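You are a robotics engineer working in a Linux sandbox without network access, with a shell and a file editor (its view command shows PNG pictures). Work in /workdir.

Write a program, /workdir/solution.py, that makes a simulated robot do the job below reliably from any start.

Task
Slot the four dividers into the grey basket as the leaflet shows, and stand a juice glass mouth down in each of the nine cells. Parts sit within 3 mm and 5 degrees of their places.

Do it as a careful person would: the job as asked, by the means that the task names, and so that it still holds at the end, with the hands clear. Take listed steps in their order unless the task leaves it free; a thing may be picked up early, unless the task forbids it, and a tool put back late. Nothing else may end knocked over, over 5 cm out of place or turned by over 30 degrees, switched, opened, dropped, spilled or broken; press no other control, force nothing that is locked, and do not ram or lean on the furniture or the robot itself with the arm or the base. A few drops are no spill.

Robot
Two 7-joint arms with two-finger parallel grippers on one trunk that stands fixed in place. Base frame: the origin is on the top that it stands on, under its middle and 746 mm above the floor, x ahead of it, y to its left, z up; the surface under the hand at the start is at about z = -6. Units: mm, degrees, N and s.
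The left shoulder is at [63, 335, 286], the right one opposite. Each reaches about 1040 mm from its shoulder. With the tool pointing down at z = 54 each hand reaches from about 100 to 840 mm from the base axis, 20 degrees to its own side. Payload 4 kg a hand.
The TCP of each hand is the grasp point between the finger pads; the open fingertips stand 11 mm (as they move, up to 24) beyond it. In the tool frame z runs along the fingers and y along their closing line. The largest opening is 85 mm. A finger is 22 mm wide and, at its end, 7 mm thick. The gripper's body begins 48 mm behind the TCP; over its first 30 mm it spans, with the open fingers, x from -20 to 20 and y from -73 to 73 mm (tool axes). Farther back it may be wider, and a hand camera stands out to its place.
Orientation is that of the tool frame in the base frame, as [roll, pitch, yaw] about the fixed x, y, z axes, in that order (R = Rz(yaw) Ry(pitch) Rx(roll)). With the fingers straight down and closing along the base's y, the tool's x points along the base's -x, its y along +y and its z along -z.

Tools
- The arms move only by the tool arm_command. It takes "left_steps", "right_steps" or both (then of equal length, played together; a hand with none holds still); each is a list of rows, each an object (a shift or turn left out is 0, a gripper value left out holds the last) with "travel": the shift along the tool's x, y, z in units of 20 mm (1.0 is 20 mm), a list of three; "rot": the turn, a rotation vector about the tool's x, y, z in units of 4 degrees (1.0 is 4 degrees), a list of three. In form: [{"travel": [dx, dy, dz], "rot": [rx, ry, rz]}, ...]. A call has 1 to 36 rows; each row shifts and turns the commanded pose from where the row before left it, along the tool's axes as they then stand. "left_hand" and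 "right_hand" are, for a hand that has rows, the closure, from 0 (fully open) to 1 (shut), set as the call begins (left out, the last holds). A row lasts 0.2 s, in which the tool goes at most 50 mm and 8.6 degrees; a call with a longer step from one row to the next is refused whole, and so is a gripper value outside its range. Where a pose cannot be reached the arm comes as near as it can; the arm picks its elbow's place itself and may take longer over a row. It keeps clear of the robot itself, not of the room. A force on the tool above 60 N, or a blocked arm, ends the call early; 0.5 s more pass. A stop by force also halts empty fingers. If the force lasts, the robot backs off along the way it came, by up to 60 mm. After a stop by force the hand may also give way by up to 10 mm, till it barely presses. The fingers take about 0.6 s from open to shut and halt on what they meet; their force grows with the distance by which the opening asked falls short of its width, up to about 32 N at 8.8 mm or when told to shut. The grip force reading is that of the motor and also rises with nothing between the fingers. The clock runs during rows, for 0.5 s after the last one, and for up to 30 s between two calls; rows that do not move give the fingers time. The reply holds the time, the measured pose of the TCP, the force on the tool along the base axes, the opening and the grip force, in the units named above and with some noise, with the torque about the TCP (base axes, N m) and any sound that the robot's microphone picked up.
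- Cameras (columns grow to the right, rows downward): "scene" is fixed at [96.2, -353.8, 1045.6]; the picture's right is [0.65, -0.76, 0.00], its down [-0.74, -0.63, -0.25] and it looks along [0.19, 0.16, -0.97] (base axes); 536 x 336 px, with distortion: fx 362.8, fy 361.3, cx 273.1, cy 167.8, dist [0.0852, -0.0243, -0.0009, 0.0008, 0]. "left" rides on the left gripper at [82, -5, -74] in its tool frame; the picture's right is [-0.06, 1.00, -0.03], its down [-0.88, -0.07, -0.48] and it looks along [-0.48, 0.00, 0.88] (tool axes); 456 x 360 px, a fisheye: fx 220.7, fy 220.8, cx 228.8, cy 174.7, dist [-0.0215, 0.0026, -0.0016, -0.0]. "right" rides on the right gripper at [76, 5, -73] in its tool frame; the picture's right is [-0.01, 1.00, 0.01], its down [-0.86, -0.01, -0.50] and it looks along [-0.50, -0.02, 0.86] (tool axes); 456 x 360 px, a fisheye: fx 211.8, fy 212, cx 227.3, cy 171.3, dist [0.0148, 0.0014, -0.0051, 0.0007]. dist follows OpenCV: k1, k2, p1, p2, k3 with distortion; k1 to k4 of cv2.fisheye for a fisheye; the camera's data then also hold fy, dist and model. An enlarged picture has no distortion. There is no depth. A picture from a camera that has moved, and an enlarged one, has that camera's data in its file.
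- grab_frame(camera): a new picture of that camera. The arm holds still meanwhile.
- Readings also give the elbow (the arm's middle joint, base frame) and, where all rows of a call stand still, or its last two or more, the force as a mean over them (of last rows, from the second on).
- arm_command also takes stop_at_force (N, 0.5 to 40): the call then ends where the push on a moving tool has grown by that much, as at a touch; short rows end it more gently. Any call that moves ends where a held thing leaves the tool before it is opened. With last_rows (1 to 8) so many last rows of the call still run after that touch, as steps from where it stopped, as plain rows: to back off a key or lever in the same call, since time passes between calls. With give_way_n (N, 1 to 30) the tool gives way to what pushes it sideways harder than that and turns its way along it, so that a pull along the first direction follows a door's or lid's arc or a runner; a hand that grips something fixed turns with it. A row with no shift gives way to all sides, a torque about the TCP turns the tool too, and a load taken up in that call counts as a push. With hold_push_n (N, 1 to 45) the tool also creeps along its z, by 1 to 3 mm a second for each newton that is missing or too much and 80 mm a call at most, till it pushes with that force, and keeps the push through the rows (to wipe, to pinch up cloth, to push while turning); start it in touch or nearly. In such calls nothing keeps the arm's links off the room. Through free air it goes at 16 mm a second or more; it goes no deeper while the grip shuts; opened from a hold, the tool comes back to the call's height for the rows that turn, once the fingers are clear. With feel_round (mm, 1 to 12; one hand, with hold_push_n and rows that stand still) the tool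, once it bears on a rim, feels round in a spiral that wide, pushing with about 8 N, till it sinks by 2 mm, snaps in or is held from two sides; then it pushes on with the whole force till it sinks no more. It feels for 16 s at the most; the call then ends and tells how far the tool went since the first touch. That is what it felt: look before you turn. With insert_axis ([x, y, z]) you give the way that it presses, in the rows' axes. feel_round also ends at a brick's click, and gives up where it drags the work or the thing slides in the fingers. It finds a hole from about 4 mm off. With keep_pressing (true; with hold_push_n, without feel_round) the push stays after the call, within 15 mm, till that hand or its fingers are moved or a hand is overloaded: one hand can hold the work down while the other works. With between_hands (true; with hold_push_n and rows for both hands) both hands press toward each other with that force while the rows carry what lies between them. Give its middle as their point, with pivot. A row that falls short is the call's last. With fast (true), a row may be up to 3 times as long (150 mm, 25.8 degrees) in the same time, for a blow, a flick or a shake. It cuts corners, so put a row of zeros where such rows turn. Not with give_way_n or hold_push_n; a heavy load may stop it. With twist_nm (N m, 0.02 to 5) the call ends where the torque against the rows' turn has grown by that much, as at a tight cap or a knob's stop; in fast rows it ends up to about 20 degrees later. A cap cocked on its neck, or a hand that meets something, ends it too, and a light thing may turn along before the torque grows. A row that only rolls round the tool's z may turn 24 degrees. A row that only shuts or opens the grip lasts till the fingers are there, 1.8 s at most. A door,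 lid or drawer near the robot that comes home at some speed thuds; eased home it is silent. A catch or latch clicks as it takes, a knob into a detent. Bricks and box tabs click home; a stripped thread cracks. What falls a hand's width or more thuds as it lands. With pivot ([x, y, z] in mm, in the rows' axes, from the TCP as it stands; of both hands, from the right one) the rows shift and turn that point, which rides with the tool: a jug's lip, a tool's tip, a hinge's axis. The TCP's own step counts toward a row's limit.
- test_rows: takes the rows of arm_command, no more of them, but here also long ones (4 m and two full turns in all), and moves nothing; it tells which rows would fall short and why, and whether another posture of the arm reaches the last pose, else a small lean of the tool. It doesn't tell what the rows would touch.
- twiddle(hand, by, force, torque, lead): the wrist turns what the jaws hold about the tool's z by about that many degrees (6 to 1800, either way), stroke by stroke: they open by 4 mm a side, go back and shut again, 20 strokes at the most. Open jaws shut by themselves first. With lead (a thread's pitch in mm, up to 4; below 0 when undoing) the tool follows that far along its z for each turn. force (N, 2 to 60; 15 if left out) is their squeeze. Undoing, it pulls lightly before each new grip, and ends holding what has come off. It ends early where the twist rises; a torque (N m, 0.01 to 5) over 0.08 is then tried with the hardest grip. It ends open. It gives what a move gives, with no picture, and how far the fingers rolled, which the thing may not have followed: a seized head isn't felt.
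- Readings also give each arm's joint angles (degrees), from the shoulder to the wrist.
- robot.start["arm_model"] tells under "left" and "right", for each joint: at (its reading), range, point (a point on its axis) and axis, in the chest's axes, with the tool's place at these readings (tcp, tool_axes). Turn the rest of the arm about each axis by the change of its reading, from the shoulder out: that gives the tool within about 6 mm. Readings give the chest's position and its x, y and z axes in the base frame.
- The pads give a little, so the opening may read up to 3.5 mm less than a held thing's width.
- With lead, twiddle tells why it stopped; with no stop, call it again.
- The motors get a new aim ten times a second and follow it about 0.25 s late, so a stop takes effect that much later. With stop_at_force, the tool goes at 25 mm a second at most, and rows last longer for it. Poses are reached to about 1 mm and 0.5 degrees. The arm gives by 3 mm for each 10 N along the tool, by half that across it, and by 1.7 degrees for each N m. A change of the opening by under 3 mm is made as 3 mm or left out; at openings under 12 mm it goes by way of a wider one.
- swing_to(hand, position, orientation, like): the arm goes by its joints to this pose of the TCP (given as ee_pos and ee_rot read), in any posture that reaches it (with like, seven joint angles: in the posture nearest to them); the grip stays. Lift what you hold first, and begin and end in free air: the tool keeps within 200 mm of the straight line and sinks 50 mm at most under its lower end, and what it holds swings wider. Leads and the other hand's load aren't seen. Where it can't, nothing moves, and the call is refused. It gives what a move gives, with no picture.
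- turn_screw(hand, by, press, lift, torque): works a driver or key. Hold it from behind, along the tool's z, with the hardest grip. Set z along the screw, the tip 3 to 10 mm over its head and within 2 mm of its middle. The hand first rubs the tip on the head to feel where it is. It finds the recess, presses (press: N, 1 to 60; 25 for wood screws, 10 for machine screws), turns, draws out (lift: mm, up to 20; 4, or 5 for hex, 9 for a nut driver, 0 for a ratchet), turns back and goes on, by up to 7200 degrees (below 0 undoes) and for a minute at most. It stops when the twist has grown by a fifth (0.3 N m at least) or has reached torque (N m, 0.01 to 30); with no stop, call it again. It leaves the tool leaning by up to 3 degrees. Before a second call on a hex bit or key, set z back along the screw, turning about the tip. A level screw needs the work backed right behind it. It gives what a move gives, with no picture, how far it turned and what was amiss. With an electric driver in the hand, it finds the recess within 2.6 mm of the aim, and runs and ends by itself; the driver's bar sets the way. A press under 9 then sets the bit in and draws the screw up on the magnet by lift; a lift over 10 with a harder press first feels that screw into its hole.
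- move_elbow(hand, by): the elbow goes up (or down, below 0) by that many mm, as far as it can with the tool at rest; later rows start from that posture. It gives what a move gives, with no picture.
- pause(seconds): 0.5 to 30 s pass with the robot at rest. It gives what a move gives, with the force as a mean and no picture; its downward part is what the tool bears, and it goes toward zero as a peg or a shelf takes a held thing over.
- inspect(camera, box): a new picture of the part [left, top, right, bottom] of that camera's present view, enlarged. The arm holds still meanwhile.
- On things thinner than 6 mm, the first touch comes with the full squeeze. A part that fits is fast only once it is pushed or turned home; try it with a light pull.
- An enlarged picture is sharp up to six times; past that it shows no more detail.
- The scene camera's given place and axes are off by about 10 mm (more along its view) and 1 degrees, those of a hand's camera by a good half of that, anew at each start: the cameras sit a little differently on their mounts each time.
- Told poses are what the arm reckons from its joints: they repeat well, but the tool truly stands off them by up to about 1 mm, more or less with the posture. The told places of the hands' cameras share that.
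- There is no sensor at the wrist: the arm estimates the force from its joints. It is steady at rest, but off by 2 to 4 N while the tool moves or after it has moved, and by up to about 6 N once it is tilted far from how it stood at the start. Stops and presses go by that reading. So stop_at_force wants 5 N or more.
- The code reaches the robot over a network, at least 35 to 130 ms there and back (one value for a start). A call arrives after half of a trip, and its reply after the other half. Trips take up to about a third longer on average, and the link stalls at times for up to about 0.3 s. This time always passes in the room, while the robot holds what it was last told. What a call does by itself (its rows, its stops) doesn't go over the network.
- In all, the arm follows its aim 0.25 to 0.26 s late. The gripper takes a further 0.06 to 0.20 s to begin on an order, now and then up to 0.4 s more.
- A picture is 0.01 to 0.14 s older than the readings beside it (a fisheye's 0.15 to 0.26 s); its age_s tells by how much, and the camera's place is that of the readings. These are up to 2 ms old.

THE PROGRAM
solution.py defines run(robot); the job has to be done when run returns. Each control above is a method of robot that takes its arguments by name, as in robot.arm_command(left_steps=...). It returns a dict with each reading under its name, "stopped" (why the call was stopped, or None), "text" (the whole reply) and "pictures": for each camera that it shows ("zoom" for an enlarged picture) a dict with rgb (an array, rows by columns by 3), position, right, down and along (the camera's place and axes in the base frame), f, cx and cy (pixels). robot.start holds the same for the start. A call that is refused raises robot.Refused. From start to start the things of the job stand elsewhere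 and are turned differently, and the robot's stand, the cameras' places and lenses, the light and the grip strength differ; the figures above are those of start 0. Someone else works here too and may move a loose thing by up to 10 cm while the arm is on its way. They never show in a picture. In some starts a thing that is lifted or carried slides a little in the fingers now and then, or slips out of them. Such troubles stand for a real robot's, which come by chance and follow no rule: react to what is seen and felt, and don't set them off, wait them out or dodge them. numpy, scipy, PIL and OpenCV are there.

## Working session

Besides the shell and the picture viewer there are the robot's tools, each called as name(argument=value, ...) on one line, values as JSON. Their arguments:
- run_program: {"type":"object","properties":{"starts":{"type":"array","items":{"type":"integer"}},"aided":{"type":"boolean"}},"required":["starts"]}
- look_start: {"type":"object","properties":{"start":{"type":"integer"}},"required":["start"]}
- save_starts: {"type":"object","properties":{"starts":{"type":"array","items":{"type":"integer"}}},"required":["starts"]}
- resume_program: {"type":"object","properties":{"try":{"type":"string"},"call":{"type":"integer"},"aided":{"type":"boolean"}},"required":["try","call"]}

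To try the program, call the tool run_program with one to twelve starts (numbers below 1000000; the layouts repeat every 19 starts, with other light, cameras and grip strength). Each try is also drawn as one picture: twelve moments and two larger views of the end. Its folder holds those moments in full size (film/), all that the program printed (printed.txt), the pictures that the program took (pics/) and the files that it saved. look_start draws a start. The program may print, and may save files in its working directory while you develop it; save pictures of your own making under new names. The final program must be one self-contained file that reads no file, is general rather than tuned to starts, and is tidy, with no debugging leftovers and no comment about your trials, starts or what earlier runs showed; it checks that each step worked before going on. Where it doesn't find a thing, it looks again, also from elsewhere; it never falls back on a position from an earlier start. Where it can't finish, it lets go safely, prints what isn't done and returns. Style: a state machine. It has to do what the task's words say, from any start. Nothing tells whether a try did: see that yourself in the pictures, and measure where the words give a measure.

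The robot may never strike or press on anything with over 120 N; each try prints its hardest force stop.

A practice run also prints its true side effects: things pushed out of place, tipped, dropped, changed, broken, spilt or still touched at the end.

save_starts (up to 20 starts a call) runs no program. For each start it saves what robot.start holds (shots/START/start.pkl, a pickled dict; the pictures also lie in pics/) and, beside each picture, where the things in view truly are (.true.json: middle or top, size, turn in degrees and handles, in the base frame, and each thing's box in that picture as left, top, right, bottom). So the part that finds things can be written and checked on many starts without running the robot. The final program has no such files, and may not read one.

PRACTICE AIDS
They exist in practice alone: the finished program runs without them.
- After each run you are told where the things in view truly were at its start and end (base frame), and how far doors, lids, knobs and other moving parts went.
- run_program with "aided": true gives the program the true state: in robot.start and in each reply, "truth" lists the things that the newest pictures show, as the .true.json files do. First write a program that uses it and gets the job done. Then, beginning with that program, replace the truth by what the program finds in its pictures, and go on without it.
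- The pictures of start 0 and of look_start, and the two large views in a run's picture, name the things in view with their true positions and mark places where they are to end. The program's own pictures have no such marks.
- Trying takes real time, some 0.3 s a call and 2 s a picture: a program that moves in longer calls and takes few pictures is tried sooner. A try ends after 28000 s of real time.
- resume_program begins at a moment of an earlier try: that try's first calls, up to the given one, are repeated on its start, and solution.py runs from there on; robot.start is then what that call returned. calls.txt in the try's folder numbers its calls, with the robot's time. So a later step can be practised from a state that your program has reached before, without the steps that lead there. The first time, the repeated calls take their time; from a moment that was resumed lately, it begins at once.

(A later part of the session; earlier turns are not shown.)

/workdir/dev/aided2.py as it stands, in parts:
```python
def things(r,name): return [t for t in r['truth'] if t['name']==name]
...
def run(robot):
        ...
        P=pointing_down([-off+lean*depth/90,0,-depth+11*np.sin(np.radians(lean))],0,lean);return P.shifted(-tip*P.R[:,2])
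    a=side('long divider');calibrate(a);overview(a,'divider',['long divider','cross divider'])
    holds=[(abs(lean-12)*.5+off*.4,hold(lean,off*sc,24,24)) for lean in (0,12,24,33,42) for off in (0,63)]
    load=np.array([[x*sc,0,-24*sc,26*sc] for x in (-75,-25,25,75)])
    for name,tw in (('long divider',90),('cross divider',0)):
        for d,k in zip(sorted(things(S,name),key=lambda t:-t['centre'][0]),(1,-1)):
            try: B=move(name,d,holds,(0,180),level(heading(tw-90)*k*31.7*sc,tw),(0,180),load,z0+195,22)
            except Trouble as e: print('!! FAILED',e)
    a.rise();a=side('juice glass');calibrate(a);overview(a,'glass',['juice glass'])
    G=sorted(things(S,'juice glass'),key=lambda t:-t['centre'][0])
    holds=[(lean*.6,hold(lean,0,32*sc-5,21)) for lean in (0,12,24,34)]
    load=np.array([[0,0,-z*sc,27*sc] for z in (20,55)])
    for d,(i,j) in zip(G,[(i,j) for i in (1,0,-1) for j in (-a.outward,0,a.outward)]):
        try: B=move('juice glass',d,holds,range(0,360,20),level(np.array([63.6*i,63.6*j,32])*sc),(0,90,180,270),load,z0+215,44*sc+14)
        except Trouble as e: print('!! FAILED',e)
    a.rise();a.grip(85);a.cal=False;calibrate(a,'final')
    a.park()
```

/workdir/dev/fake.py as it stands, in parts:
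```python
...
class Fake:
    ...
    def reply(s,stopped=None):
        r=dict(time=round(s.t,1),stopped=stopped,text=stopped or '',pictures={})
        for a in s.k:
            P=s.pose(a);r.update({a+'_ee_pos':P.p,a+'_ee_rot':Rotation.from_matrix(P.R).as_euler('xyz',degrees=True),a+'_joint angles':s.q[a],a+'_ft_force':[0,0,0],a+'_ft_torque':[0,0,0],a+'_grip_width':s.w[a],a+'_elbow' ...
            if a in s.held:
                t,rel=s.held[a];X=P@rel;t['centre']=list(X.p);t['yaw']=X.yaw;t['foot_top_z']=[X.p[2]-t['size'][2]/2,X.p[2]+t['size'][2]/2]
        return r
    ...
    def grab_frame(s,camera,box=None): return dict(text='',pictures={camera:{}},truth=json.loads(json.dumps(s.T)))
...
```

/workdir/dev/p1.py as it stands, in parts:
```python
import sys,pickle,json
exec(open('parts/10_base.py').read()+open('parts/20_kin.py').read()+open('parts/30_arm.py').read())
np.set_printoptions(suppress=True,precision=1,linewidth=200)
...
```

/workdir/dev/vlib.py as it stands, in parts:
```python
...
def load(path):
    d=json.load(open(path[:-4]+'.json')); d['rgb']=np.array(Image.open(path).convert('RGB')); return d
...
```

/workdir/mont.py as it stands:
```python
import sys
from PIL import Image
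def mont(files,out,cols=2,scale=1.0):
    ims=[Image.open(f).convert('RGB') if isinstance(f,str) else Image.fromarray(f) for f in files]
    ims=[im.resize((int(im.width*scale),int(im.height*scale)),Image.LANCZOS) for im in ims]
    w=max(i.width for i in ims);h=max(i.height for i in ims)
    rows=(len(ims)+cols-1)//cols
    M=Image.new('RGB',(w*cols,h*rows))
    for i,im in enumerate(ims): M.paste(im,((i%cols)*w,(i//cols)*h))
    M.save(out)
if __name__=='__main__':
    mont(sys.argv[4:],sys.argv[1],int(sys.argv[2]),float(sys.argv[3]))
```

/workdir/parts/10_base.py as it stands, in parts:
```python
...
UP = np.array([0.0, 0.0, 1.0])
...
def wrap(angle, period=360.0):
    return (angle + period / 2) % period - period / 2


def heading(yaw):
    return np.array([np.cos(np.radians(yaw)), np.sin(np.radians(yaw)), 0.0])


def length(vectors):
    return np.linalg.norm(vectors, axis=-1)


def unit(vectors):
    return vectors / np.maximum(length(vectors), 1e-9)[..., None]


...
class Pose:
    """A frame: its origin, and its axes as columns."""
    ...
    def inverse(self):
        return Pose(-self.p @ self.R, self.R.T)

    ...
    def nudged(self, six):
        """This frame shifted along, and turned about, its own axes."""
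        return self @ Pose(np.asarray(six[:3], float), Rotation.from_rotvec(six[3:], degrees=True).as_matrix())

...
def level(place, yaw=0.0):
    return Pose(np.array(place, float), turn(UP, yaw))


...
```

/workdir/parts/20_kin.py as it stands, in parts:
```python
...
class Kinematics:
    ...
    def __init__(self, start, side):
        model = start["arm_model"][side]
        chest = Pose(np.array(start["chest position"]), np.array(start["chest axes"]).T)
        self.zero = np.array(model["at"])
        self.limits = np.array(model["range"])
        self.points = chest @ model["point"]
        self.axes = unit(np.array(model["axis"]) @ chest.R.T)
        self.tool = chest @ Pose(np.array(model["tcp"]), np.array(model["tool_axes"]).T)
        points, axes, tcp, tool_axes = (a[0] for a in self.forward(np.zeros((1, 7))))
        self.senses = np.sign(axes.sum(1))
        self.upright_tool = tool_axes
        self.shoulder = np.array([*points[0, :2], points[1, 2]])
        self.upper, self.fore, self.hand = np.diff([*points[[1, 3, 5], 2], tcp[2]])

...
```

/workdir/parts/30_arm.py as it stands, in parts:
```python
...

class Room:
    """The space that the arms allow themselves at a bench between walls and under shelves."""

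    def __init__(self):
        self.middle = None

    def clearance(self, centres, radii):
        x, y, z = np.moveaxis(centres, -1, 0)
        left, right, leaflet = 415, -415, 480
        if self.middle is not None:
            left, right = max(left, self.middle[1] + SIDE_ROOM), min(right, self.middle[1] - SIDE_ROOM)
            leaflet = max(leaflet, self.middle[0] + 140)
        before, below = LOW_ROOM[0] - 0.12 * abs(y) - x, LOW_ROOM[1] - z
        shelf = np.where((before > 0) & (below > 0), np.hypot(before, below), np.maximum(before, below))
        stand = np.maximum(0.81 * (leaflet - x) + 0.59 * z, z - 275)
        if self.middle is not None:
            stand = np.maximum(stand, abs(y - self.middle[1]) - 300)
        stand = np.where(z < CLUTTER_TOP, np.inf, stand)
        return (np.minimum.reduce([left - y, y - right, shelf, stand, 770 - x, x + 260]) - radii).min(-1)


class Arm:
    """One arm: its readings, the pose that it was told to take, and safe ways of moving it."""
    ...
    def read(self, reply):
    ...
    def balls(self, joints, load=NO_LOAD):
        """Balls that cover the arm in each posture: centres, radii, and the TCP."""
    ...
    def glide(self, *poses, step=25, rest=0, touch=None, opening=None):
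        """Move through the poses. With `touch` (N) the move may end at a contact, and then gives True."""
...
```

View /workdir/v.png

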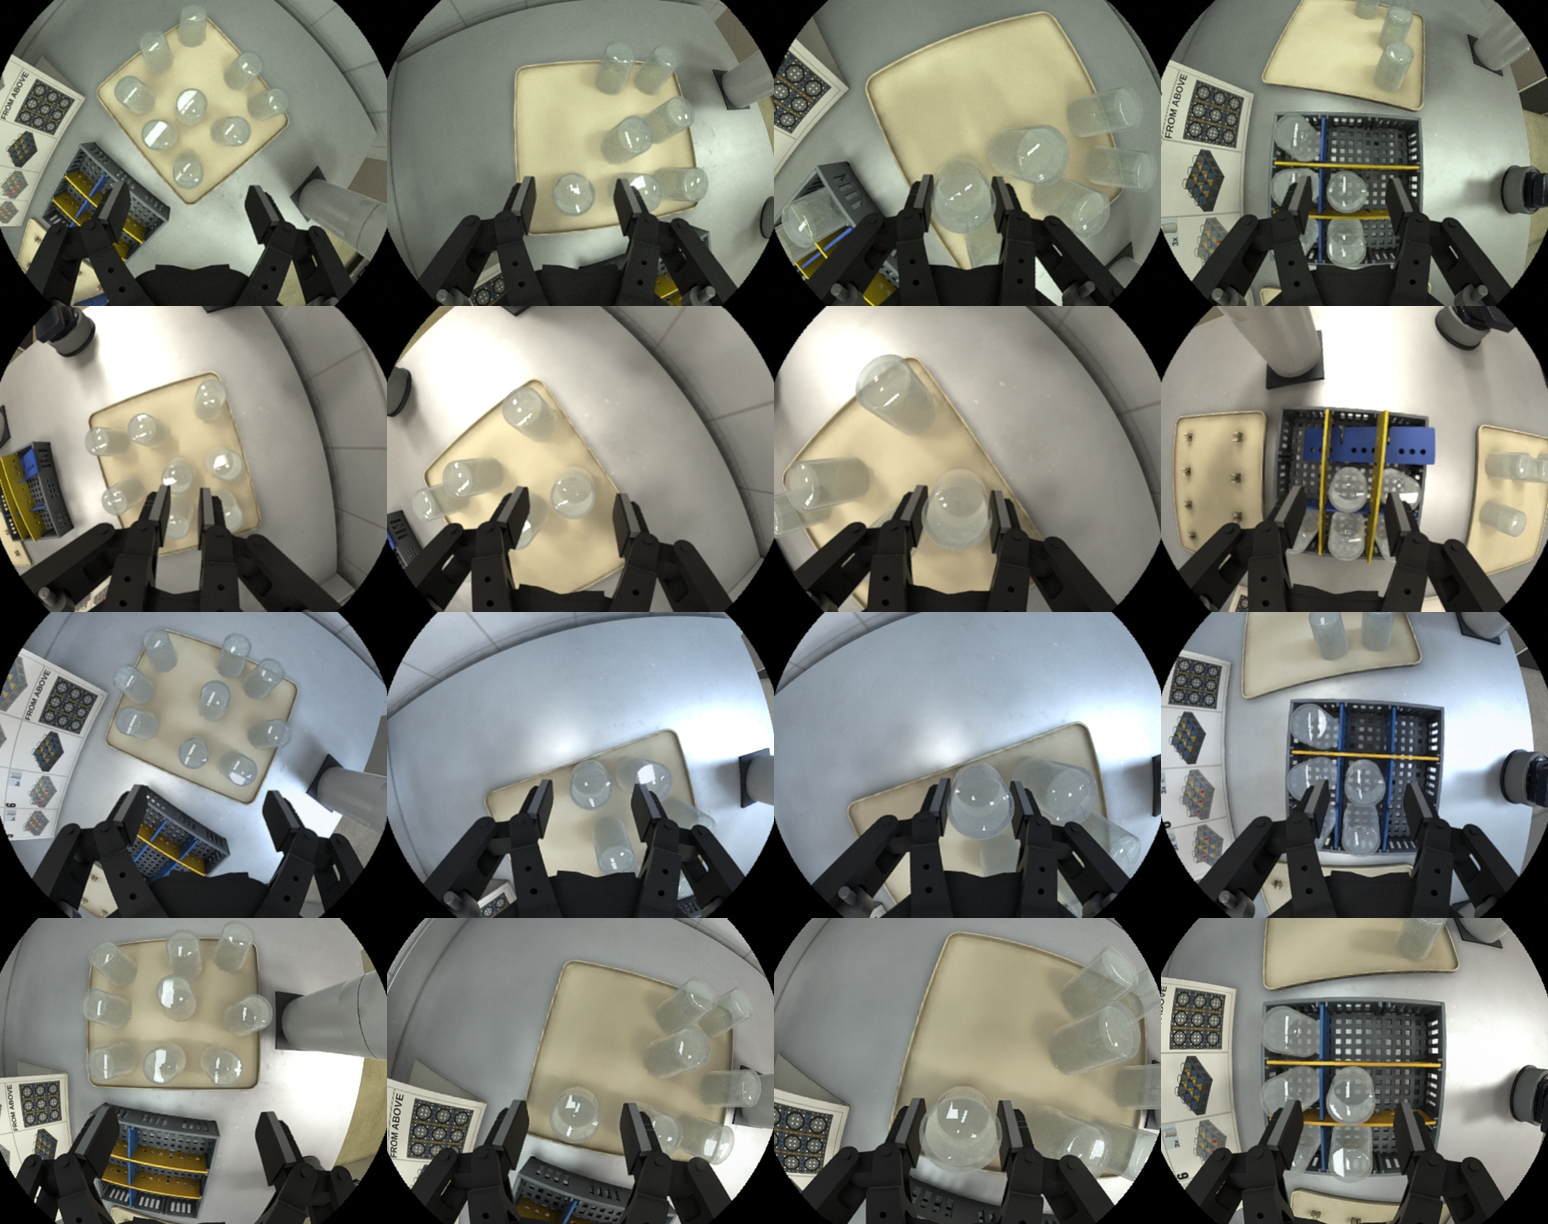

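```bash
cd /workdir; cat /tmp/f1.txt; cat > parts/40_see.py <<'E'

# ---------------------------------------------------------------- pictures

FIELD_OF_VIEW = 60       # half angle within which a fisheye's picture is usable
PROFILE_STEP = 0.25      # px between the samples across an outline


class Camera:
    """A hand camera, with what was learnt of its seat on the hand and of its colour cast."""

    def __init__(self, arm):
        self.arm = arm
        self.seat = np.zeros(6)
        self.calibrated = False
        self.cast = None

    def look(self):
        self.arm.glide(self.arm.aim)
        return View(self, self.arm.robot.grab_frame(camera=self.arm.side)["pictures"][self.arm.side])


class View:
    """One picture of a hand camera."""

    def __init__(self, camera, picture):
        axes = np.transpose([picture["right"], picture["down"], picture["along"]])
        self.camera, self.tool = camera, camera.arm.pose
        self.told = Pose(np.array(picture["position"], float), Rotation.from_matrix(axes).as_matrix())
        self.focal = np.array([picture["f"], picture["fy"]])
        self.centre = np.array([picture["cx"], picture["cy"]])
        self.lens = [*picture["dist"][3::-1], 1.0]
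        self.logs = np.log(cv2.GaussianBlur(np.float32(picture["rgb"]), (0, 0), 0.7) + 12)
        self.open = self.unhidden(camera.arm)
        self.shade = self.logs.mean(2)
        if camera.cast is None:
            camera.cast = np.median((self.logs - self.shade[..., None])[self.open], axis=0)
        red, green, blue = np.moveaxis(self.logs - camera.cast, 2, 0)
        self.warmth = (2 * red + green) / 3 - blue

    @property
    def pose(self):
        return self.told.nudged(self.camera.seat)

    def project(self, points, pose=None):
        local = (pose or self.pose).inverse() @ points
        angle = np.arctan2(length(local[..., :2]), local[..., 2])
        radius = angle * np.polyval(self.lens, np.minimum(angle, 1.2) ** 2)
        return self.centre + self.focal * unit(local[..., :2]) * radius[..., None]

    def unhidden(self, arm):
        """The pixels that show neither this hand nor the other arm."""
        flat = (np.indices(self.logs.shape[1::-1]).T - self.centre) / self.focal
        angle = (length(flat) / np.polyval(self.lens, np.minimum(length(flat), 1.2) ** 2))[..., None]
        rays = np.concatenate([unit(flat) * np.sin(angle), np.cos(angle)], 2)
        hidden = np.degrees(angle[..., 0]) > FIELD_OF_VIEW
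        eye = self.tool.inverse() @ self.pose
        tool_rays = rays @ eye.R.T
        for x in (-13, 15):
            _, y, z = np.moveaxis(eye.p + tool_rays * (x - eye.p[0]) / np.minimum(tool_rays[..., :1], -1e-3), 2, 0)
            beside, behind = abs(y) - arm.width / 2, fingertip(arm.width) + 3 - z
            hidden |= (behind > 0) & (beside > -4) & (beside < 13 + 2.2 * np.maximum(behind - 20, 0)) | (behind > 50)
        centres, radii, _ = arm.other.balls(arm.other.joints[None])
        for centre, radius in zip(self.pose.inverse() @ centres[0], radii + 10):
            hidden |= rays @ centre > np.sqrt(max(centre @ centre - radius ** 2, 0))
        return ~hidden

    def sample(self, layer, pixels):
        """A layer's values at the pixels; zero outside the picture."""
        return ndimage.map_coordinates(np.float32(layer), [pixels[..., 1], pixels[..., 0]], order=1)

    def shows(self, pixels):
        return self.sample(self.open, pixels) > 0.99


# ---------------------------------------------------------------- the kit

def saturate(strength, half):
    strength = np.maximum(strength, 0)
    return strength / (strength + half)


def slope(profiles):
    return np.gradient(ndimage.gaussian_filter1d(profiles, 0.5 / PROFILE_STEP), PROFILE_STEP, axis=1)


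class Basket:
    """The frame of each kind of thing lies in the middle of its top, with z up. `scale` is the kit's size."""
    name = "basket"
    faint = 0.02

    def __init__(self, scale):
        self.half, self.height, self.wall = 100 * scale, 54 * scale, 5 * scale

    def outline(self, eye):
        """Points of the outline as seen from `eye`, the directions along it, and those out of the thing."""
        outward = np.repeat([heading(yaw) for yaw in (0, 90, 180, 270)], 30, 0)
        along = np.cross(UP, outward)
        points = self.half * (outward + along * np.tile(np.linspace(-0.92, 0.92, 30), 4)[:, None])
        sharp = abs(((eye - points) * outward).sum(1) - 15) > 20
        return points[sharp], along[sharp], outward[sharp]

    def edges(self, view, pixels):
        """How strong an edge of this kind is at each sample of profiles that run outward."""
        return abs(slope(view.sample(view.shade, pixels)))

    def likeness(self, view, pixels, px_per_mm):
        """The rim shows as two edges, a wall's thickness apart."""
        inward = unit(pixels[:, :1] - pixels[:, -1:]) * (self.wall * px_per_mm)[:, None, None]
        inner = slope(view.sample(view.shade, pixels + inward))
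        return 0.65 * saturate(self.edges(view, pixels), 0.06) + 0.35 * saturate(inner, 0.06)

    def gap(self, points):
        """How far points in the thing's frame are beside or above it."""
        return np.maximum(abs(points[..., :2]).max(-1) - self.half, points[..., 2])


class Divider:
    faint = 0.08

    def __init__(self, name, scale, warmths):
        self.name, self.warmths = name, warmths
        self.half, self.width, self.height = 94 * scale, 3 * scale, 48 * scale

    def colour(self, warmth):
        return np.clip((warmth - self.warmths[0]) / (self.warmths[1] - self.warmths[0]), 0, 1)

    def outline(self, eye):
        halves, axes, pieces = np.array([self.half, self.width / 2, self.height / 2]), np.eye(3), []
        for along, count in enumerate((24, 3, 5)):
            across = np.delete(axes, along, 0)
            for signs in itertools.product((-1, 1), repeat=2):
                faces = across * np.array(signs)[:, None]
                middle = faces.sum(0) * halves - UP * halves
                if np.prod(faces @ (eye - middle)) < 0:
                    spread = np.linspace(-1, 1, count + 2)[1:-1, None] * axes[along] * halves
                    pieces.append(np.broadcast_arrays(middle + spread, axes[along], faces.sum(0)))
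        return np.concatenate(pieces, 1)

    def edges(self, view, pixels):
        return -slope(self.colour(view.sample(view.warmth, pixels)))

    def likeness(self, view, pixels, px_per_mm):
        return saturate(self.edges(view, pixels), 0.1)

    def gap(self, points):
        return np.maximum((abs(points[..., :2]) - [self.half, self.width / 2]).max(-1), points[..., 2])


class Glass:
    name = "juice glass"
    faint = 0.02

    def __init__(self, scale):
        self.top, self.half, self.height = 21.5 * scale, 26 * scale, 80 * scale
        self.taper = (self.half - self.top) / self.height
        self.width = 2 * self.top + 2

    def outline(self, eye):
        toward = np.arctan2(eye[1], eye[0])
        facing = np.arccos(np.clip((self.top - self.taper * eye[2]) / max(length(eye[:2]), 1e-6), -1, 1))
        around = np.linspace(-np.pi, np.pi, 40, endpoint=False) + np.pi / 40
        depths = np.where(abs(around) < facing, self.height, 0)
        flank = np.linspace(0, self.height, int(min(30 * length(eye[:2]) / length(eye), 14) * np.sin(facing)) + 2)[1:-1]
        around = toward + np.concatenate([around, np.repeat([-facing, facing], len(flank))])
        depths = np.concatenate([depths, flank, flank])[:, None]
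        outward = np.column_stack([np.cos(around), np.sin(around), 0 * around])
        along = np.vstack([np.cross(UP, outward[:40]), UP - self.taper * outward[40:]])
        ends = np.select([depths == 0, depths == self.height], [1, -1]) * UP
        return outward * (self.top + self.taper * depths) - UP * depths, along, outward + ends

    def edges(self, view, pixels):
        return np.hypot(slope(view.sample(view.shade, pixels)), 1.5 * slope(view.sample(view.warmth, pixels)))

    def likeness(self, view, pixels, px_per_mm):
        return saturate(self.edges(view, pixels) ** 2, 0.035 ** 2)

    def gap(self, points):
        return np.maximum(length(points[..., :2]) - self.top + self.taper * points[..., 2], points[..., 2])


# ---------------------------------------------------------------- matching outlines

class Trace:
    """The part of a thing's outline that one view shows, with profiles across it."""

    def __init__(self, kind, pose, view):
        self.kind, self.view, eye = kind, view, view.pose
        points, along, outward = kind.outline(pose.inverse() @ eye.p)
        pixels, ahead, beyond = view.project(pose @ np.array([points, points + along, points + outward]), eye)
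        normals = unit(ahead - pixels) @ [[0, -1], [1, 0]]
        growth = ((beyond - pixels) * normals).sum(1)
        shown = view.shows(pixels)
        self.share = shown.mean()
        self.points, self.pixels, self.px_per_mm = points[shown], pixels[shown], abs(growth[shown])
        self.normals = (normals * np.sign(growth)[:, None])[shown]

    def profiles(self, reach):
        offsets = np.arange(-reach, reach + PROFILE_STEP / 2, PROFILE_STEP)
        return self.pixels[:, None] + self.normals[:, None] * offsets[:, None]

    def offsets(self, places, eye=None):
        """How far outward, in px, the outline's points show when they are at these places."""
        return ((self.view.project(places, eye) - self.pixels) * self.normals).sum(-1)

    def nearest_edges(self, reach):
        """Per point, the offset of the strongest edge within reach; NaN where there is none."""
        strength = self.kind.edges(self.view, self.profiles(reach + 1))[:, 4:-4]
        best = np.clip(strength.argmax(1), 1, strength.shape[1] - 2)
        before, peak, after = (strength[np.arange(len(best)), best + k] for k in (-1, 0, 1))
        fine = best + (after - before) / np.maximum(4 * peak - 2 * before - 2 * after, 1e-9)
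        return np.where((peak > self.kind.faint) & (peak >= np.maximum(before, after)), fine * PROFILE_STEP - reach, np.nan)


@dataclass(frozen=True)
class Thing:
    """A thing as it was seen: how well its outline fits (0 to 1), and how many outlines' worth was in view."""
    kind: object
    pose: Pose
    fit: float = 0.0
    shown: float = 0.0

    def gap(self, points):
        return self.kind.gap(self.pose.inverse() @ points)


def scan(kind, pose, views, span):
    """The best of a grid of poses within `span` (shifts and turns in the thing's frame) of `pose`."""
    traces = [trace for trace in (Trace(kind, pose, view) for view in views) if len(trace.points)]
    if not traces:
        return Thing(kind, pose)
    moves = np.diag(span)[np.flatnonzero(span)]
    moved = [pose.nudged(move / 10) for move in moves]
    effects = 10 * np.hstack([trace.offsets(np.array([m @ trace.points for m in moved])) for trace in traces])
    reach = np.ceil(abs(effects).sum(0).max()) + 2
    likeness = np.vstack([kind.likeness(trace.view, trace.profiles(reach), trace.px_per_mm) for trace in traces])
    counts = np.ceil(abs(effects).max(1) / 0.8)
    counts = np.ceil(counts * min(1, (4e4 / np.prod(2 * counts + 1)) ** (1 / len(moves))))
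    grid = np.stack(np.meshgrid(*(np.arange(-n, n + 1) / n for n in counts)), -1).reshape(-1, len(moves))
    columns = np.rint((grid @ effects + reach) / PROFILE_STEP).astype(int)
    scores = likeness[np.arange(len(likeness)), columns].mean(1) - 0.005 * (grid ** 2).sum(1)
    return Thing(kind, pose.nudged(grid[scores.argmax()] @ moves), scores.max(), sum(trace.share for trace in traces))


def match(kind, pose, views, span):
    """Fit a thing's outline to the views, within about `span` of `pose`."""
    span = np.array(span, float)
    moves = np.diag(span)[np.flatnonzero(span)]
    pose = scan(kind, scan(kind, pose, views, span).pose, views, span / 4).pose
    traces = [trace for trace in (Trace(kind, pose, view) for view in views) if len(trace.points)]
    if not traces:
        return Thing(kind, pose)
    edges = np.concatenate([trace.nearest_edges(2) for trace in traces])
    eyes = [trace.view.pose for trace in traces]

    def misses(x):
        moved = pose.nudged(x @ moves)
        offsets = np.concatenate([trace.offsets(moved @ trace.points, eye) for trace, eye in zip(traces, eyes)])
        return np.concatenate([x, (offsets - edges)[np.isfinite(edges)]])

    best = least_squares(misses, np.zeros(len(moves)), loss="cauchy", f_scale=0.5, xtol=1e-3, ftol=1e-4)
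    fit = (abs(best.fun[len(moves):]) < 1).sum() / len(edges)
    return Thing(kind, pose.nudged(best.x @ moves), fit, sum(trace.share for trace in traces))


def calibrate(camera, views, guess):
    """Find the camera's seat from its views of the basket; gives the basket and the kit's scale."""
    nominal = Basket(1.0)
    seen = [match(nominal, match(nominal, guess, [view], [20, 20, 32, 0, 0, 5]).pose, [view], [2, 2, 4, 2, 2, 1])
            for view in views]
    traces = [Trace(nominal, thing.pose, view) for thing, view in zip(seen, views)]
    x = np.concatenate([camera.seat, guess.p, [guess.yaw, nominal.half]])
    for tolerance in (4.0, 1.0, 0.5):
        edges = np.concatenate([trace.nearest_edges(2) for trace in traces])

        def misses(x):
            offsets = np.concatenate([trace.offsets(level(x[6:9], x[9]) @ (trace.points * x[10] / trace.kind.half),
                                                    trace.view.told.nudged(x[:6])) for trace in traces])
            return np.concatenate([x[:6] / [30, 30, 30, 3, 3, 3], (offsets - edges)[np.isfinite(edges)]])

        best = least_squares(misses, x, loss="soft_l1", f_scale=tolerance, x_scale="jac")
        x, scale = best.x, best.x[10] / nominal.half
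        camera.seat = x[:6]
        basket = Thing(Basket(scale), level(x[6:9], x[9]), (abs(best.fun[6:]) < 1.2).sum() / len(edges), len(views))
        traces = [Trace(basket.kind, match(basket.kind, basket.pose, [view], [3, 3, 4, 0, 0, 1]).pose, view)
                  for view in views]
    return basket, scale
E
cat > dev/off.py <<'E'
import os;os.environ['OMP_NUM_THREADS']=os.environ['OPENBLAS_NUM_THREADS']='1'
import sys,pickle,glob,time;sys.path+=['.','dev']
from mont import mont
exec(compile(''.join(open(f).read() for f in sorted(glob.glob('parts/[1-4]*.py'))),'parts','exec'))
np.set_printoptions(suppress=True,precision=1,linewidth=200)
class Rb: pass
class Run:
    def __init__(s,d):
        s.d=d;D=pickle.load(open(d+'/log.pkl','rb'));s.L=D['log'];r=Rb();r.start=D['start'];room=Room()
        s.A={k:Arm(r,k,room) for k in('left','right')};s.A['left'].other=s.A['right'];s.A['right'].other=s.A['left'];s.C={k:Camera(a) for k,a in s.A.items()}
        for i in s.ix('survey'): s.view(i)
        s.name=d.split('/')[-1]
    def ix(s,tag,side=None): return [i for i,l in enumerate(s.L) if l['tag']==tag and side in(None,l['side']) and not l['zoom']]
    def view(s,i):
        l=s.L[i]
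        for a in s.A.values(): a.read({**l['read'],'text':''})
        v=View(s.C[l['side']],l['pic']);v.rgb=l['pic']['rgb'];v.truth=l['truth'] or [];return v
    def cal(s,force=False):
        f=s.d+'/cal.pkl'
        if force or not os.path.exists(f):
            out={}
            for k,c in s.C.items():
                V=[s.view(i) for i in s.ix('cal',k)]
                if len(V)<3: continue
                b=true(V[0],'glass basket')[0];c.seat=np.zeros(6)
                B,sc=calibrate(c,V,level([b.p[0]+4,b.p[1]-4,48],wrap(b.yaw,90)+1.5));out[k]=(c.seat,B.pose.p,B.pose.yaw,sc,B.fit,len(V))
            pickle.dump(out,open(f,'wb'))
        s.K=pickle.load(open(f,'rb'))
        for k,v in s.K.items(): s.C[k].seat=v[0]
        s.scale=np.mean([v[3] for v in s.K.values()]);s.B={k:level(v[1],v[2]) for k,v in s.K.items()}
        return s
def true(v,name): return [level([*t['centre'][:2],t['foot_top_z'][1]],t['yaw']) for t in v.truth if t['name']==name and t['tilt'] in(0,1,179,180)]
def runs(p='009*'): return (Run(d) for d in sorted(glob.glob('runs/'+p)))
def draw(v,things,z=2,mask=True,crop=None):
    im=v.rgb.copy()
    if mask: im[v.open^ndimage.binary_erosion(v.open)]=(0,160,0)
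    im=cv2.resize(im,None,fx=z,fy=z,interpolation=cv2.INTER_CUBIC)
    for t in things:
        for p in Trace(t.kind,t.pose,v).pixels: cv2.circle(im,tuple(np.rint(((p+.5)*z-.5)*8).astype(int)),8,(255,0,0),-1,cv2.LINE_AA,3)
    if crop:
        c=np.rint(v.project(things[0].pose.p)*z).astype(int);im=np.pad(im,((crop,crop),(crop,crop),(0,0)))[c[1]:c[1]+2*crop,c[0]:c[0]+2*crop]
    return im
E
cat > dev/t1.py <<'E'
from off import *
for r in runs('00[89]*'):
    t=time.time();r.cal(True);v=r.view(0);b=true(v,'glass basket')[0];sz=[t['size'][0] for t in v.truth if t['name']=='glass basket'][0]
    for k,(seat,p,yaw,sc,fit,n) in r.K.items(): print(r.name,k[0],n,seat,'dp',p-b.p,'dyaw %.1f dsize %.1f fit %.2f'%(wrap(yaw-b.yaw,90),sc*200-sz,fit),round(time.time()-t))
E
python3 dev/t1.py
```

```text
== layout 17 sim 597 cpu 68Traceback (most recent call last):
  File "/workdir/dev/t1.py", line 2, in <module>
    for r in runs('00[89]*'):
             ~~~~^^^^^^^^^^^
  File "/workdir/dev/off.py", line 33, in <genexpr>
    def runs(p='009*'): return (Run(d) for d in sorted(glob.glob('runs/'+p)))
                                ~~~^^^
  File "/workdir/dev/off.py", line 11, in __init__
    for i in s.ix('survey'): s.view(i)
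                             ~~~~~~^^^
  File "/workdir/dev/off.py", line 17, in view
    v=View(s.C[l['side']],l['pic']);v.rgb=l['pic']['rgb'];v.truth=l['truth'] or [];return v
  File "parts", line 492, in __init__
  File "parts", line 519, in unhidden
NameError: name 'fingertip' is not defined
```

```bash
cd /workdir; python3 - <<'E'
s=open('parts/30_arm.py').read()
s=s.replace('''

class Room:''','''

def fingertip(opening):
    """How far the fingertips stand beyond the TCP."""
    return 24 - 13 * (max(opening, 0) / 85) ** 2.3


class Room:''',1)
open('parts/30_arm.py','w').write(s)
E
python3 dev/t1.py; cat /tmp/f1.txt
```

```text
008_start0 r 5 [-1.3  0.9  4.5  0.4 -0.7  0.4] dp [0.9 0.8 5.5] dyaw 0.1 dsize -17.3 fit 0.63 2
008_start17 l 5 [ 0.9 -2.5 14.2 -0.4  0.8  0.6] dp [ -3.8  -2.9 -11.8] dyaw -0.9 dsize -0.8 fit 0.72 4
008_start17 r 4 [ 6.3  0.6 -7.1 -0.2  0.1 -0.6] dp [-2.7 -3.1 -0.5] dyaw 1.0 dsize -7.3 fit 0.82 4
009_start20 l 5 [-3.2  1.8 14.8  0.8 -0.1  0.1] dp [-2.   0.9  0.9] dyaw -0.4 dsize -11.6 fit 0.66 5
009_start20 r 5 [-0.1 -2.6 -8.7 -0.7 -0.3 -0.7] dp [-2.3  1.2 -8.4] dyaw 0.0 dsize -3.4 fit 0.52 5
009_start21 r 5 [ 1.6  6.6  8.9 -0.6 -0.   0.7] dp [ 0.5 -0.4  0.5] dyaw -0.6 dsize -7.1 fit 0.71 2
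009_start22 l 5 [ 4.9 -4.9  8.4 -0.7  0.   0.7] dp [0.3 1.5 0.9] dyaw -0.3 dsize -17.5 fit 0.59 5
009_start22 r 5 [ 5.4 -4.  12.5 -1.9 -0.5 -1.9] dp [0.3 1.7 7.3] dyaw 1.2 dsize -27.9 fit 0.60 5
009_start23 l 5 [ 2.4 -0.9 -3.9 -0.2  0.8 -0.4] dp [ 1.1  0.3 -0.3] dyaw -0.0 dsize -2.8 fit 0.75 5
009_start23 r 5 [-4.4  4.5  1.4 -0.4  0.2  0.3] dp [ 0.7  0.5 -0.1] dyaw -0.5 dsize -4.5 fit 0.64 5
009_start24 l 5 [-0.4 -6.7  7.1 -0.6 -0.4  0.8] dp [-1.   0.3  3. ] dyaw -1.7 dsize -15.9 fit 0.70 5
009_start24 r 4 [  5.1   4.5 -23.9   0.1   0.2  -0.7] dp [ -0.1   0.9 -16.4] dyaw 0.1 dsize 28.1 fit 0.57 5
009_start27 l 5 [ 1.  -7.7 16.3  0.3 -0.5 -0.4] dp [-0.3  1.2 10.5] dyaw 0.2 dsize -31.1 fit 0.68 5
009_start27 r 5 [  2.9   9.2 -45.4  -0.9  -0.4  -1.5] dp [ -0.5  -0.3 -34.5] dyaw 1.9 dsize 72.1 fit 0.75 5
009_start28 l 5 [ 3.9 -0.2 -4.   0.3  0.1 -0.9] dp [-0.3  0.5  0.5] dyaw 0.9 dsize -5.2 fit 0.63 5
009_start28 r 5 [ 2.6 -6.7 -6.6 -0.8  0.2 -0.3] dp [ -2.5   2.3 -11.8] dyaw 0.5 dsize -1.6 fit 0.75 5
009_start36 l 5 [ 6.2  2.9 -1.5 -0.7  0.3 -0. ] dp [-0.2 -0.3 -0.9] dyaw 0.3 dsize 1.5 fit 0.76 4
009_start36 r 4 [ 1.  -2.3 -7.  -0.2  0.4  0. ] dp [-0.2 -0.3 -0.1] dyaw 0.2 dsize 0.7 fit 0.68 4
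== layout 17 sim 597 cpu 68
```

```bash
cd /workdir; pkill -f fake.py; cat > dev/t2.py <<'E'
from off import *
out=[]
for d,k,j in [('009_start27','right',0),('009_start24','right',1),('009_start21','right',3),('009_start22','right',2)]:
    r=Run('runs/'+d);v=r.view(r.ix('cal',k)[j]);b=true(v,'glass basket')[0];n=Basket(1.)
    t=match(n,match(n,level([*b.p[:2],48],b.yaw),[v],[20,20,32,0,0,5]).pose,[v],[2,2,4,2,2,1]);print(t.fit);out.append(draw(v,[t],2.5,crop=320))
mont(out,'v.png',2,1)
E
python3 dev/t2.py
```

```text
0.9326923076923077
0.4642857142857143
0.8833333333333333
0.31896551724137934
```

View /workdir/v.png

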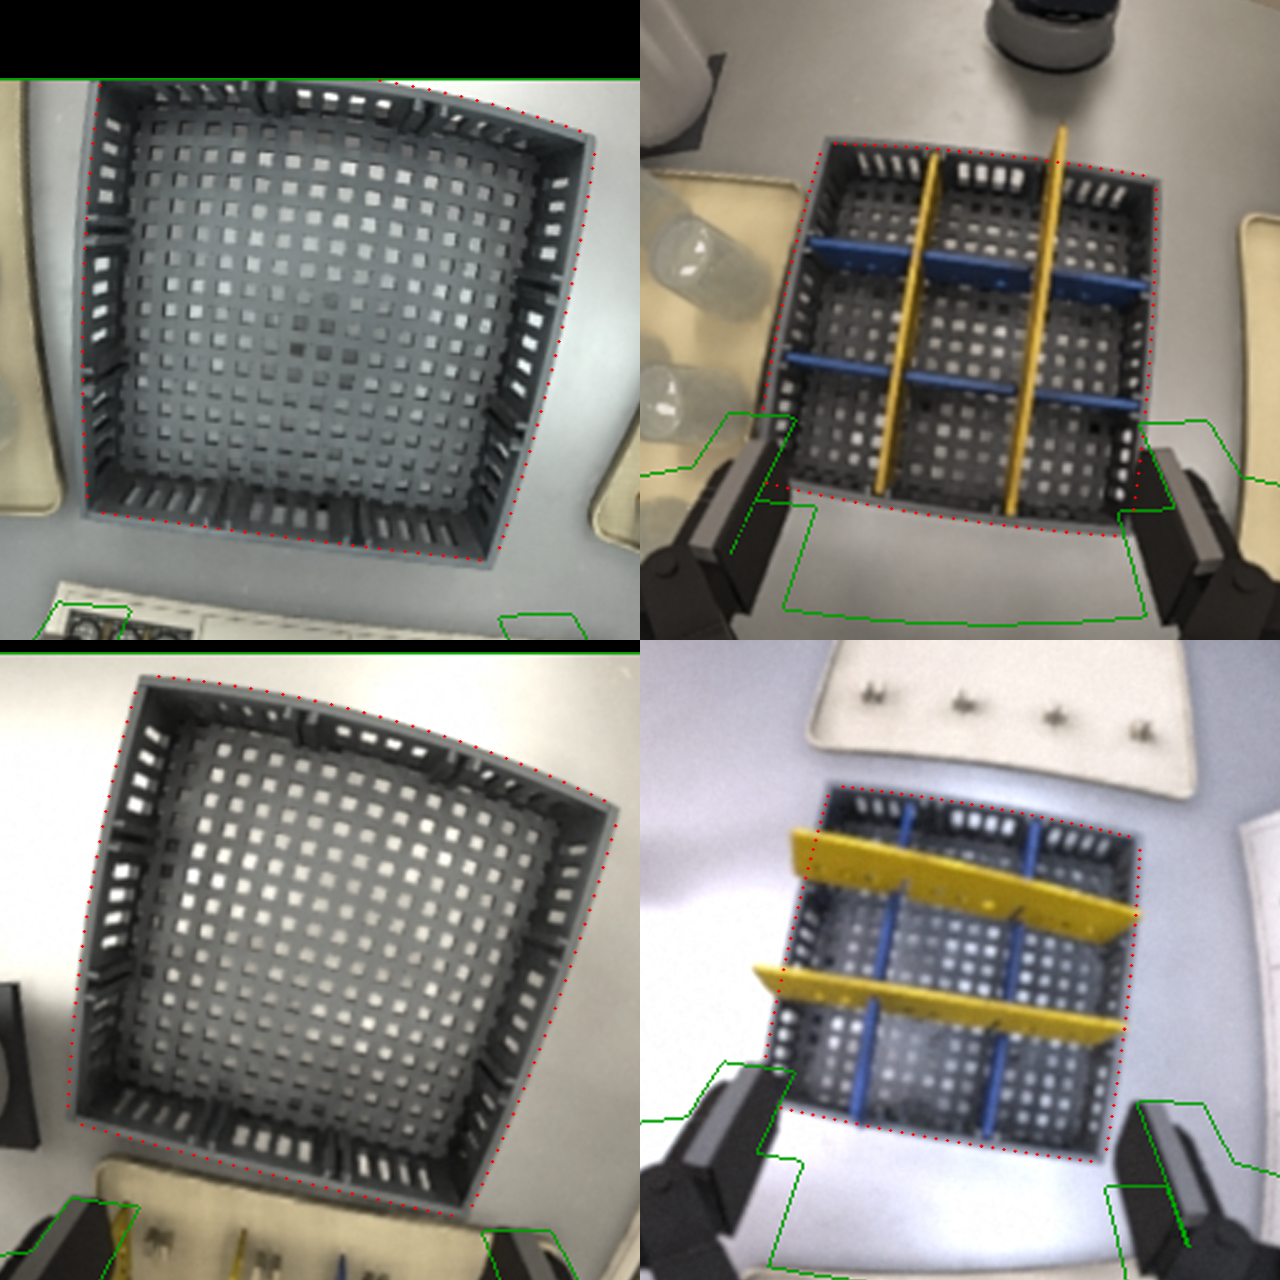

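```bash
cd /workdir; ls runs/003_start3/pics | grep zoom.png | tr '\n' ' '; cat runs/003_start3/pics/012_zoom.json | head -c 600; python3 - <<'E'
import sys;sys.path+=['dev','.']
from mont import mont
D='runs/003_start3/pics/'
mont([D+n+'_zoom.png' for n in ('008','012','018')],'v.png',3,1.1)
E
```

```text
005_zoom.png 008_zoom.png 012_zoom.png 015_zoom.png 018_zoom.png 022_zoom.png 025_zoom.png 033_zoom.png {"position": [409.8, -11.6, 157.5], "right": [0.0963, 0.9954, 0.0032], "down": [0.9192, -0.0902, 0.3833], "along": [0.3818, -0.0339, -0.9236], "f": 760.6, "cx": 239.4, "cy": 510.9, "age_s": 0.183}
```

View /workdir/v.png

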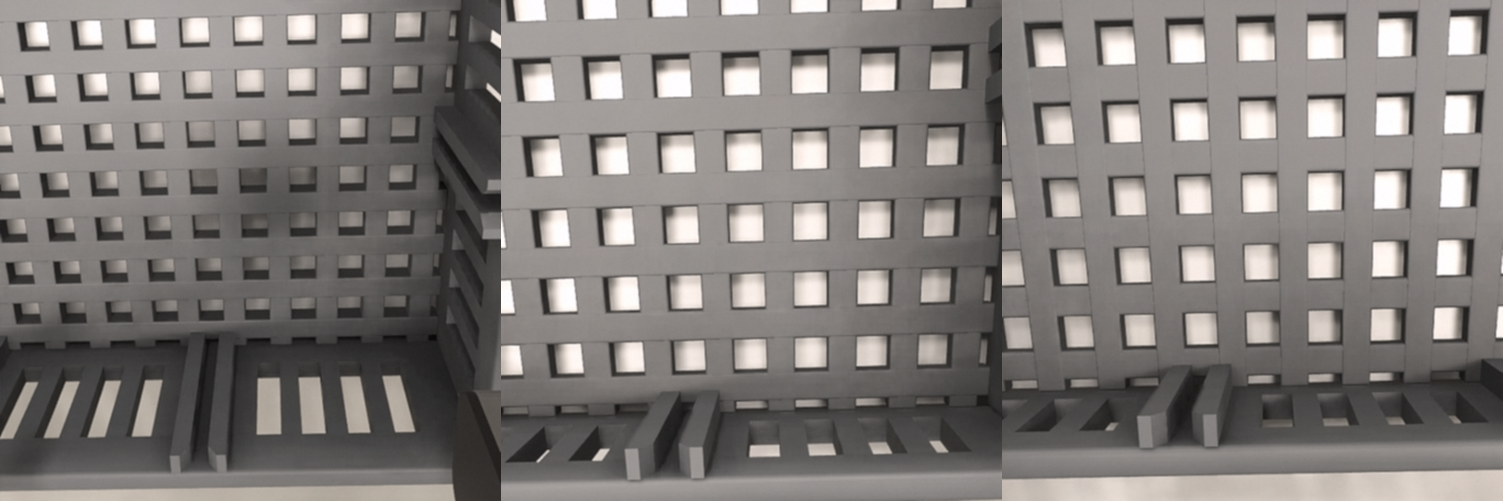

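```bash
cd /workdir; python3 - <<'E'
s=open('parts/40_see.py').read()
s=s.replace("for x in (-13, 15):","for x in (-13, -4, 5, 15):")
s=s.replace("54 * scale, 5 * scale","54 * scale, 4 * scale")
s=s.replace('''        inner = slope(view.sample(view.shade, pixels + inward))
        return 0.65 * saturate(self.edges(view, pixels), 0.06) + 0.35 * saturate(inner, 0.06)
''','''        inner, outer, beyond = (slope(view.sample(view.shade, pixels + k * inward)) for k in (1, 0, -1))
        return (saturate(inner, 0.03) + saturate(np.maximum(outer, -outer / 3), 0.03) - saturate(abs(beyond), 0.03)) / 2
''')
s=s.replace('''The rim shows as two edges, a wall's thickness apart.''','''The rim shows as two edges, a wall's thickness apart, with none beyond them.''')
open('parts/40_see.py','w').write(s)
E
python3 dev/t1.py; python3 -c "
import pickle
L=pickle.load(open('runs/009_start20/log.pkl','rb'))['log']
for l in L:
    if l['tag'].startswith('over') : print({k:v for k,v in l['pic'].items() if k!='rgb'},l['pic']['rgb'].shape)
" | head -2
```

```text
008_start0 r 5 [-4.4  2.9 -6.3 -0.1  0.1  0.4] dp [0.7 0.1 0. ] dyaw 0.4 dsize -1.8 fit 0.62 2
008_start17 l 5 [-4.  -3.6 25.8 -0.7  1.8  1.4] dp [-1.6 -1.   2.1] dyaw -1.4 dsize -22.0 fit 0.56 5
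008_start17 r 4 [ 6.2  0.8 11.3  0.4  0.6 -1.4] dp [-0.3 -2.2  7.7] dyaw 1.9 dsize -26.9 fit 0.74 5
009_start20 l 5 [-4.6  0.   8.4  0.1  0.2 -0.1] dp [ 1.  -0.6 -1.1] dyaw -0.0 dsize 0.7 fit 0.58 4
009_start20 r 5 [ 0.9 -1.8 -0.8 -0.5 -0.3 -1.4] dp [ 0.8 -0.3 -1.1] dyaw 0.6 dsize -11.0 fit 0.57 4
009_start21 r 5 [ 1.7  7.6  7.1 -0.5  0.   0.5] dp [ 0.5 -0.5  0.2] dyaw -0.4 dsize -5.0 fit 0.71 3
009_start22 l 5 [ 4.1 -3.4  3.4 -0.5  0.3  1. ] dp [0.3 0.9 0.7] dyaw -0.5 dsize -12.2 fit 0.55 5
009_start22 r 5 [ 3.9 -1.7 14.4 -1.3 -0.2 -1. ] dp [ 0.2  1.1 10.9] dyaw 0.5 dsize -30.8 fit 0.52 5
009_start23 l 5 [ 2.6 -0.9 -4.  -0.2  0.8 -0.4] dp [ 1.1  0.3 -0.3] dyaw -0.0 dsize -2.7 fit 0.75 5
009_start23 r 5 [-4.4  4.9  0.1 -0.4  0.2  0.3] dp [ 0.7  0.5 -0.3] dyaw -0.5 dsize -3.1 fit 0.65 5
009_start24 l 5 [-1.8 -1.2 -4.5 -0.2  0.2 -0.4] dp [-1.   0.4  0.5] dyaw -0.3 dsize -1.5 fit 0.77 5
009_start24 r 4 [ 0.3 -0.6 -5.5 -0.   0.7 -0.7] dp [ 0.1 -0.2 -1.6] dyaw 0.5 dsize 0.5 fit 0.61 5
009_start27 l 5 [-0.5 -8.7 -3.2 -0.6  0.1 -0.5] dp [ 0.5 -0.5 -1.4] dyaw 0.6 dsize -1.2 fit 0.68 7
009_start27 r 5 [ 4.   3.4  8.8 -0.4 -0.3  0.3] dp [-0.1  0.9 -0.6] dyaw -0.0 dsize 0.1 fit 0.85 7
009_start28 l 5 [ 3.4 -0.8 -8.   0.1  0.1 -0.4] dp [-0.2 -0.1 -0.7] dyaw 0.4 dsize -0.3 fit 0.71 5
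009_start28 r 5 [  1.7  -2.5 -12.3  -0.6   0.3   0.2] dp [-0.4 -0.1 -0.6] dyaw 0.1 dsize -0.4 fit 0.58 5
009_start36 l 5 [ 6.2  2.9 -1.5 -0.7  0.3 -0. ] dp [-0.2 -0.3 -0.9] dyaw 0.3 dsize 1.5 fit 0.78 5
009_start36 r 4 [ 0.9 -2.4 -6.5 -0.2  0.4  0. ] dp [-0.2 -0.3 -0.2] dyaw 0.2 dsize 0.2 fit 0.66 5
{'position': array([302.5, 373.8, 308.1]), 'right': array([ 0.9978, -0.0655,  0.0043]), 'down': array([-0.0653, -0.9857,  0.1553]), 'along': array([-0.0059, -0.1553, -0.9879]), 'f': 188.9, 'cx': 214.3, 'cy': 178.6, 'fy': 189.1, 'dist': array([ 0.0581,  0.0143, -0.0052,  0.0004]), 'model': 'fisheye', 'age_s': 0.206} (360, 456, 3)
{'position': array([302.5, 373.8, 308.1]), 'right': array([ 0.9978, -0.0654,  0.0043]), 'down': array([-0.0653, -0.9857,  0.1554]), 'along': array([-0.0059, -0.1554, -0.9879]), 'f': 256.0, 'cx': 193.8, 'cy': 295.8, 'age_s': 0.203} (456, 456, 3)
```

```bash
cd /workdir; cat > dev/t2.py <<'E'
from off import *
out=[]
for d,k in [('008_start17','left'),('009_start20','right'),('009_start21','right'),('009_start22','left')]:
    r=Run('runs/'+d);W=[]
    for i in r.ix('cal',k):
        v=r.view(i);b=true(v,'glass basket')[0];n=Basket(1.)
        t0=match(n,level([*b.p[:2],48],b.yaw),[v],[20,20,32,0,0,5]);t=match(n,t0.pose,[v],[2,2,4,2,2,1]);print(d,round(t0.fit,2),round(t.fit,2),t0.pose.p-b.p,t.pose.p-b.p,t.pose.R[2,:2]*57);W.append((t.fit,i,draw(v,[t],2.5,crop=300)))
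    out.append(min(W)[2])
mont(out,'v.png',2,1)
E
python3 dev/t2.py
```

```text
008_start17 0.88 0.85 [-9.5 -9.1 11.9] [-9.1 -8.6 11.9] [ 0.7 -0.3]
008_start17 0.41 0.34 [ 2.9 -6.3 17.4] [ 2.7 -6.2 19.2] [2.  0.4]
008_start17 0.27 0.45 [ 6.7  1.9 17.8] [ 5.8  1.7 18.3] [-1.4  1.8]
008_start17 0.56 0.72 [ 4.9 -7.4 15.8] [ 4.4 -8.1 15.2] [-0.7 -0.1]
008_start17 0.61 0.66 [ 6.1  4.8 16.3] [ 6.   4.2 16.4] [-0.7  0.1]
009_start20 0.57 0.47 [  2.7   2.9 -10.2] [  3.4   0.1 -11.6] [-3.3 -2. ]
009_start20 0.34 0.28 [ -3.3   2.7 -12.3] [ -3.9   2.8 -10.7] [-0.8  0.6]
009_start20 0.38 0.21 [  2.4   4.7 -10.7] [  2.    4.9 -11. ] [0.9 0.3]
009_start20 0.66 0.7 [  3.5  -1.8 -12.4] [  2.9  -1.8 -12.2] [0.2 0.6]
009_start20 0.73 0.77 [ -0.3  -3.1 -12.3] [ -0.5  -2.5 -12.3] [0.6 0.3]
009_start21 0.73 0.78 [-10.9  -4.1  -4.7] [-10.3  -4.2  -4.3] [ 0.1 -0.8]
009_start21 0.72 0.69 [-10.   -3.4   0.5] [-9.7 -3.5 -0.2] [-0.3 -0.4]
009_start21 0.82 0.9 [-2.3 10.2  0.5] [-2.1 10.   0.6] [-0.6 -0.5]
009_start21 0.79 0.81 [-2.8 10.1 -3.7] [-2.9  9.9 -3.7] [-0.3  0.1]
009_start21 0.85 0.78 [11.1  3.2 -4.2] [10.8  3.4 -4.3] [0.  0.6]
009_start22 0.71 0.68 [  5.5  -7.8 -23.5] [  5.5  -7.5 -23.3] [0.6 0.1]
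009_start22 0.61 0.59 [ -4.1  -6.7 -27.2] [ -4.4  -7.1 -26.8] [-0.7  0.3]
009_start22 0.58 0.63 [  8.1  -4.3 -26.8] [  8.4  -4.5 -26.9] [-0.6 -0.2]
009_start22 0.68 0.66 [  8.7   6.  -21. ] [  7.9   6.1 -21. ] [-0.1  0.9]
009_start22 0.72 0.77 [ -5.3   9.4 -21.6] [ -5.3   8.6 -21.9] [-1.   0.1]
```

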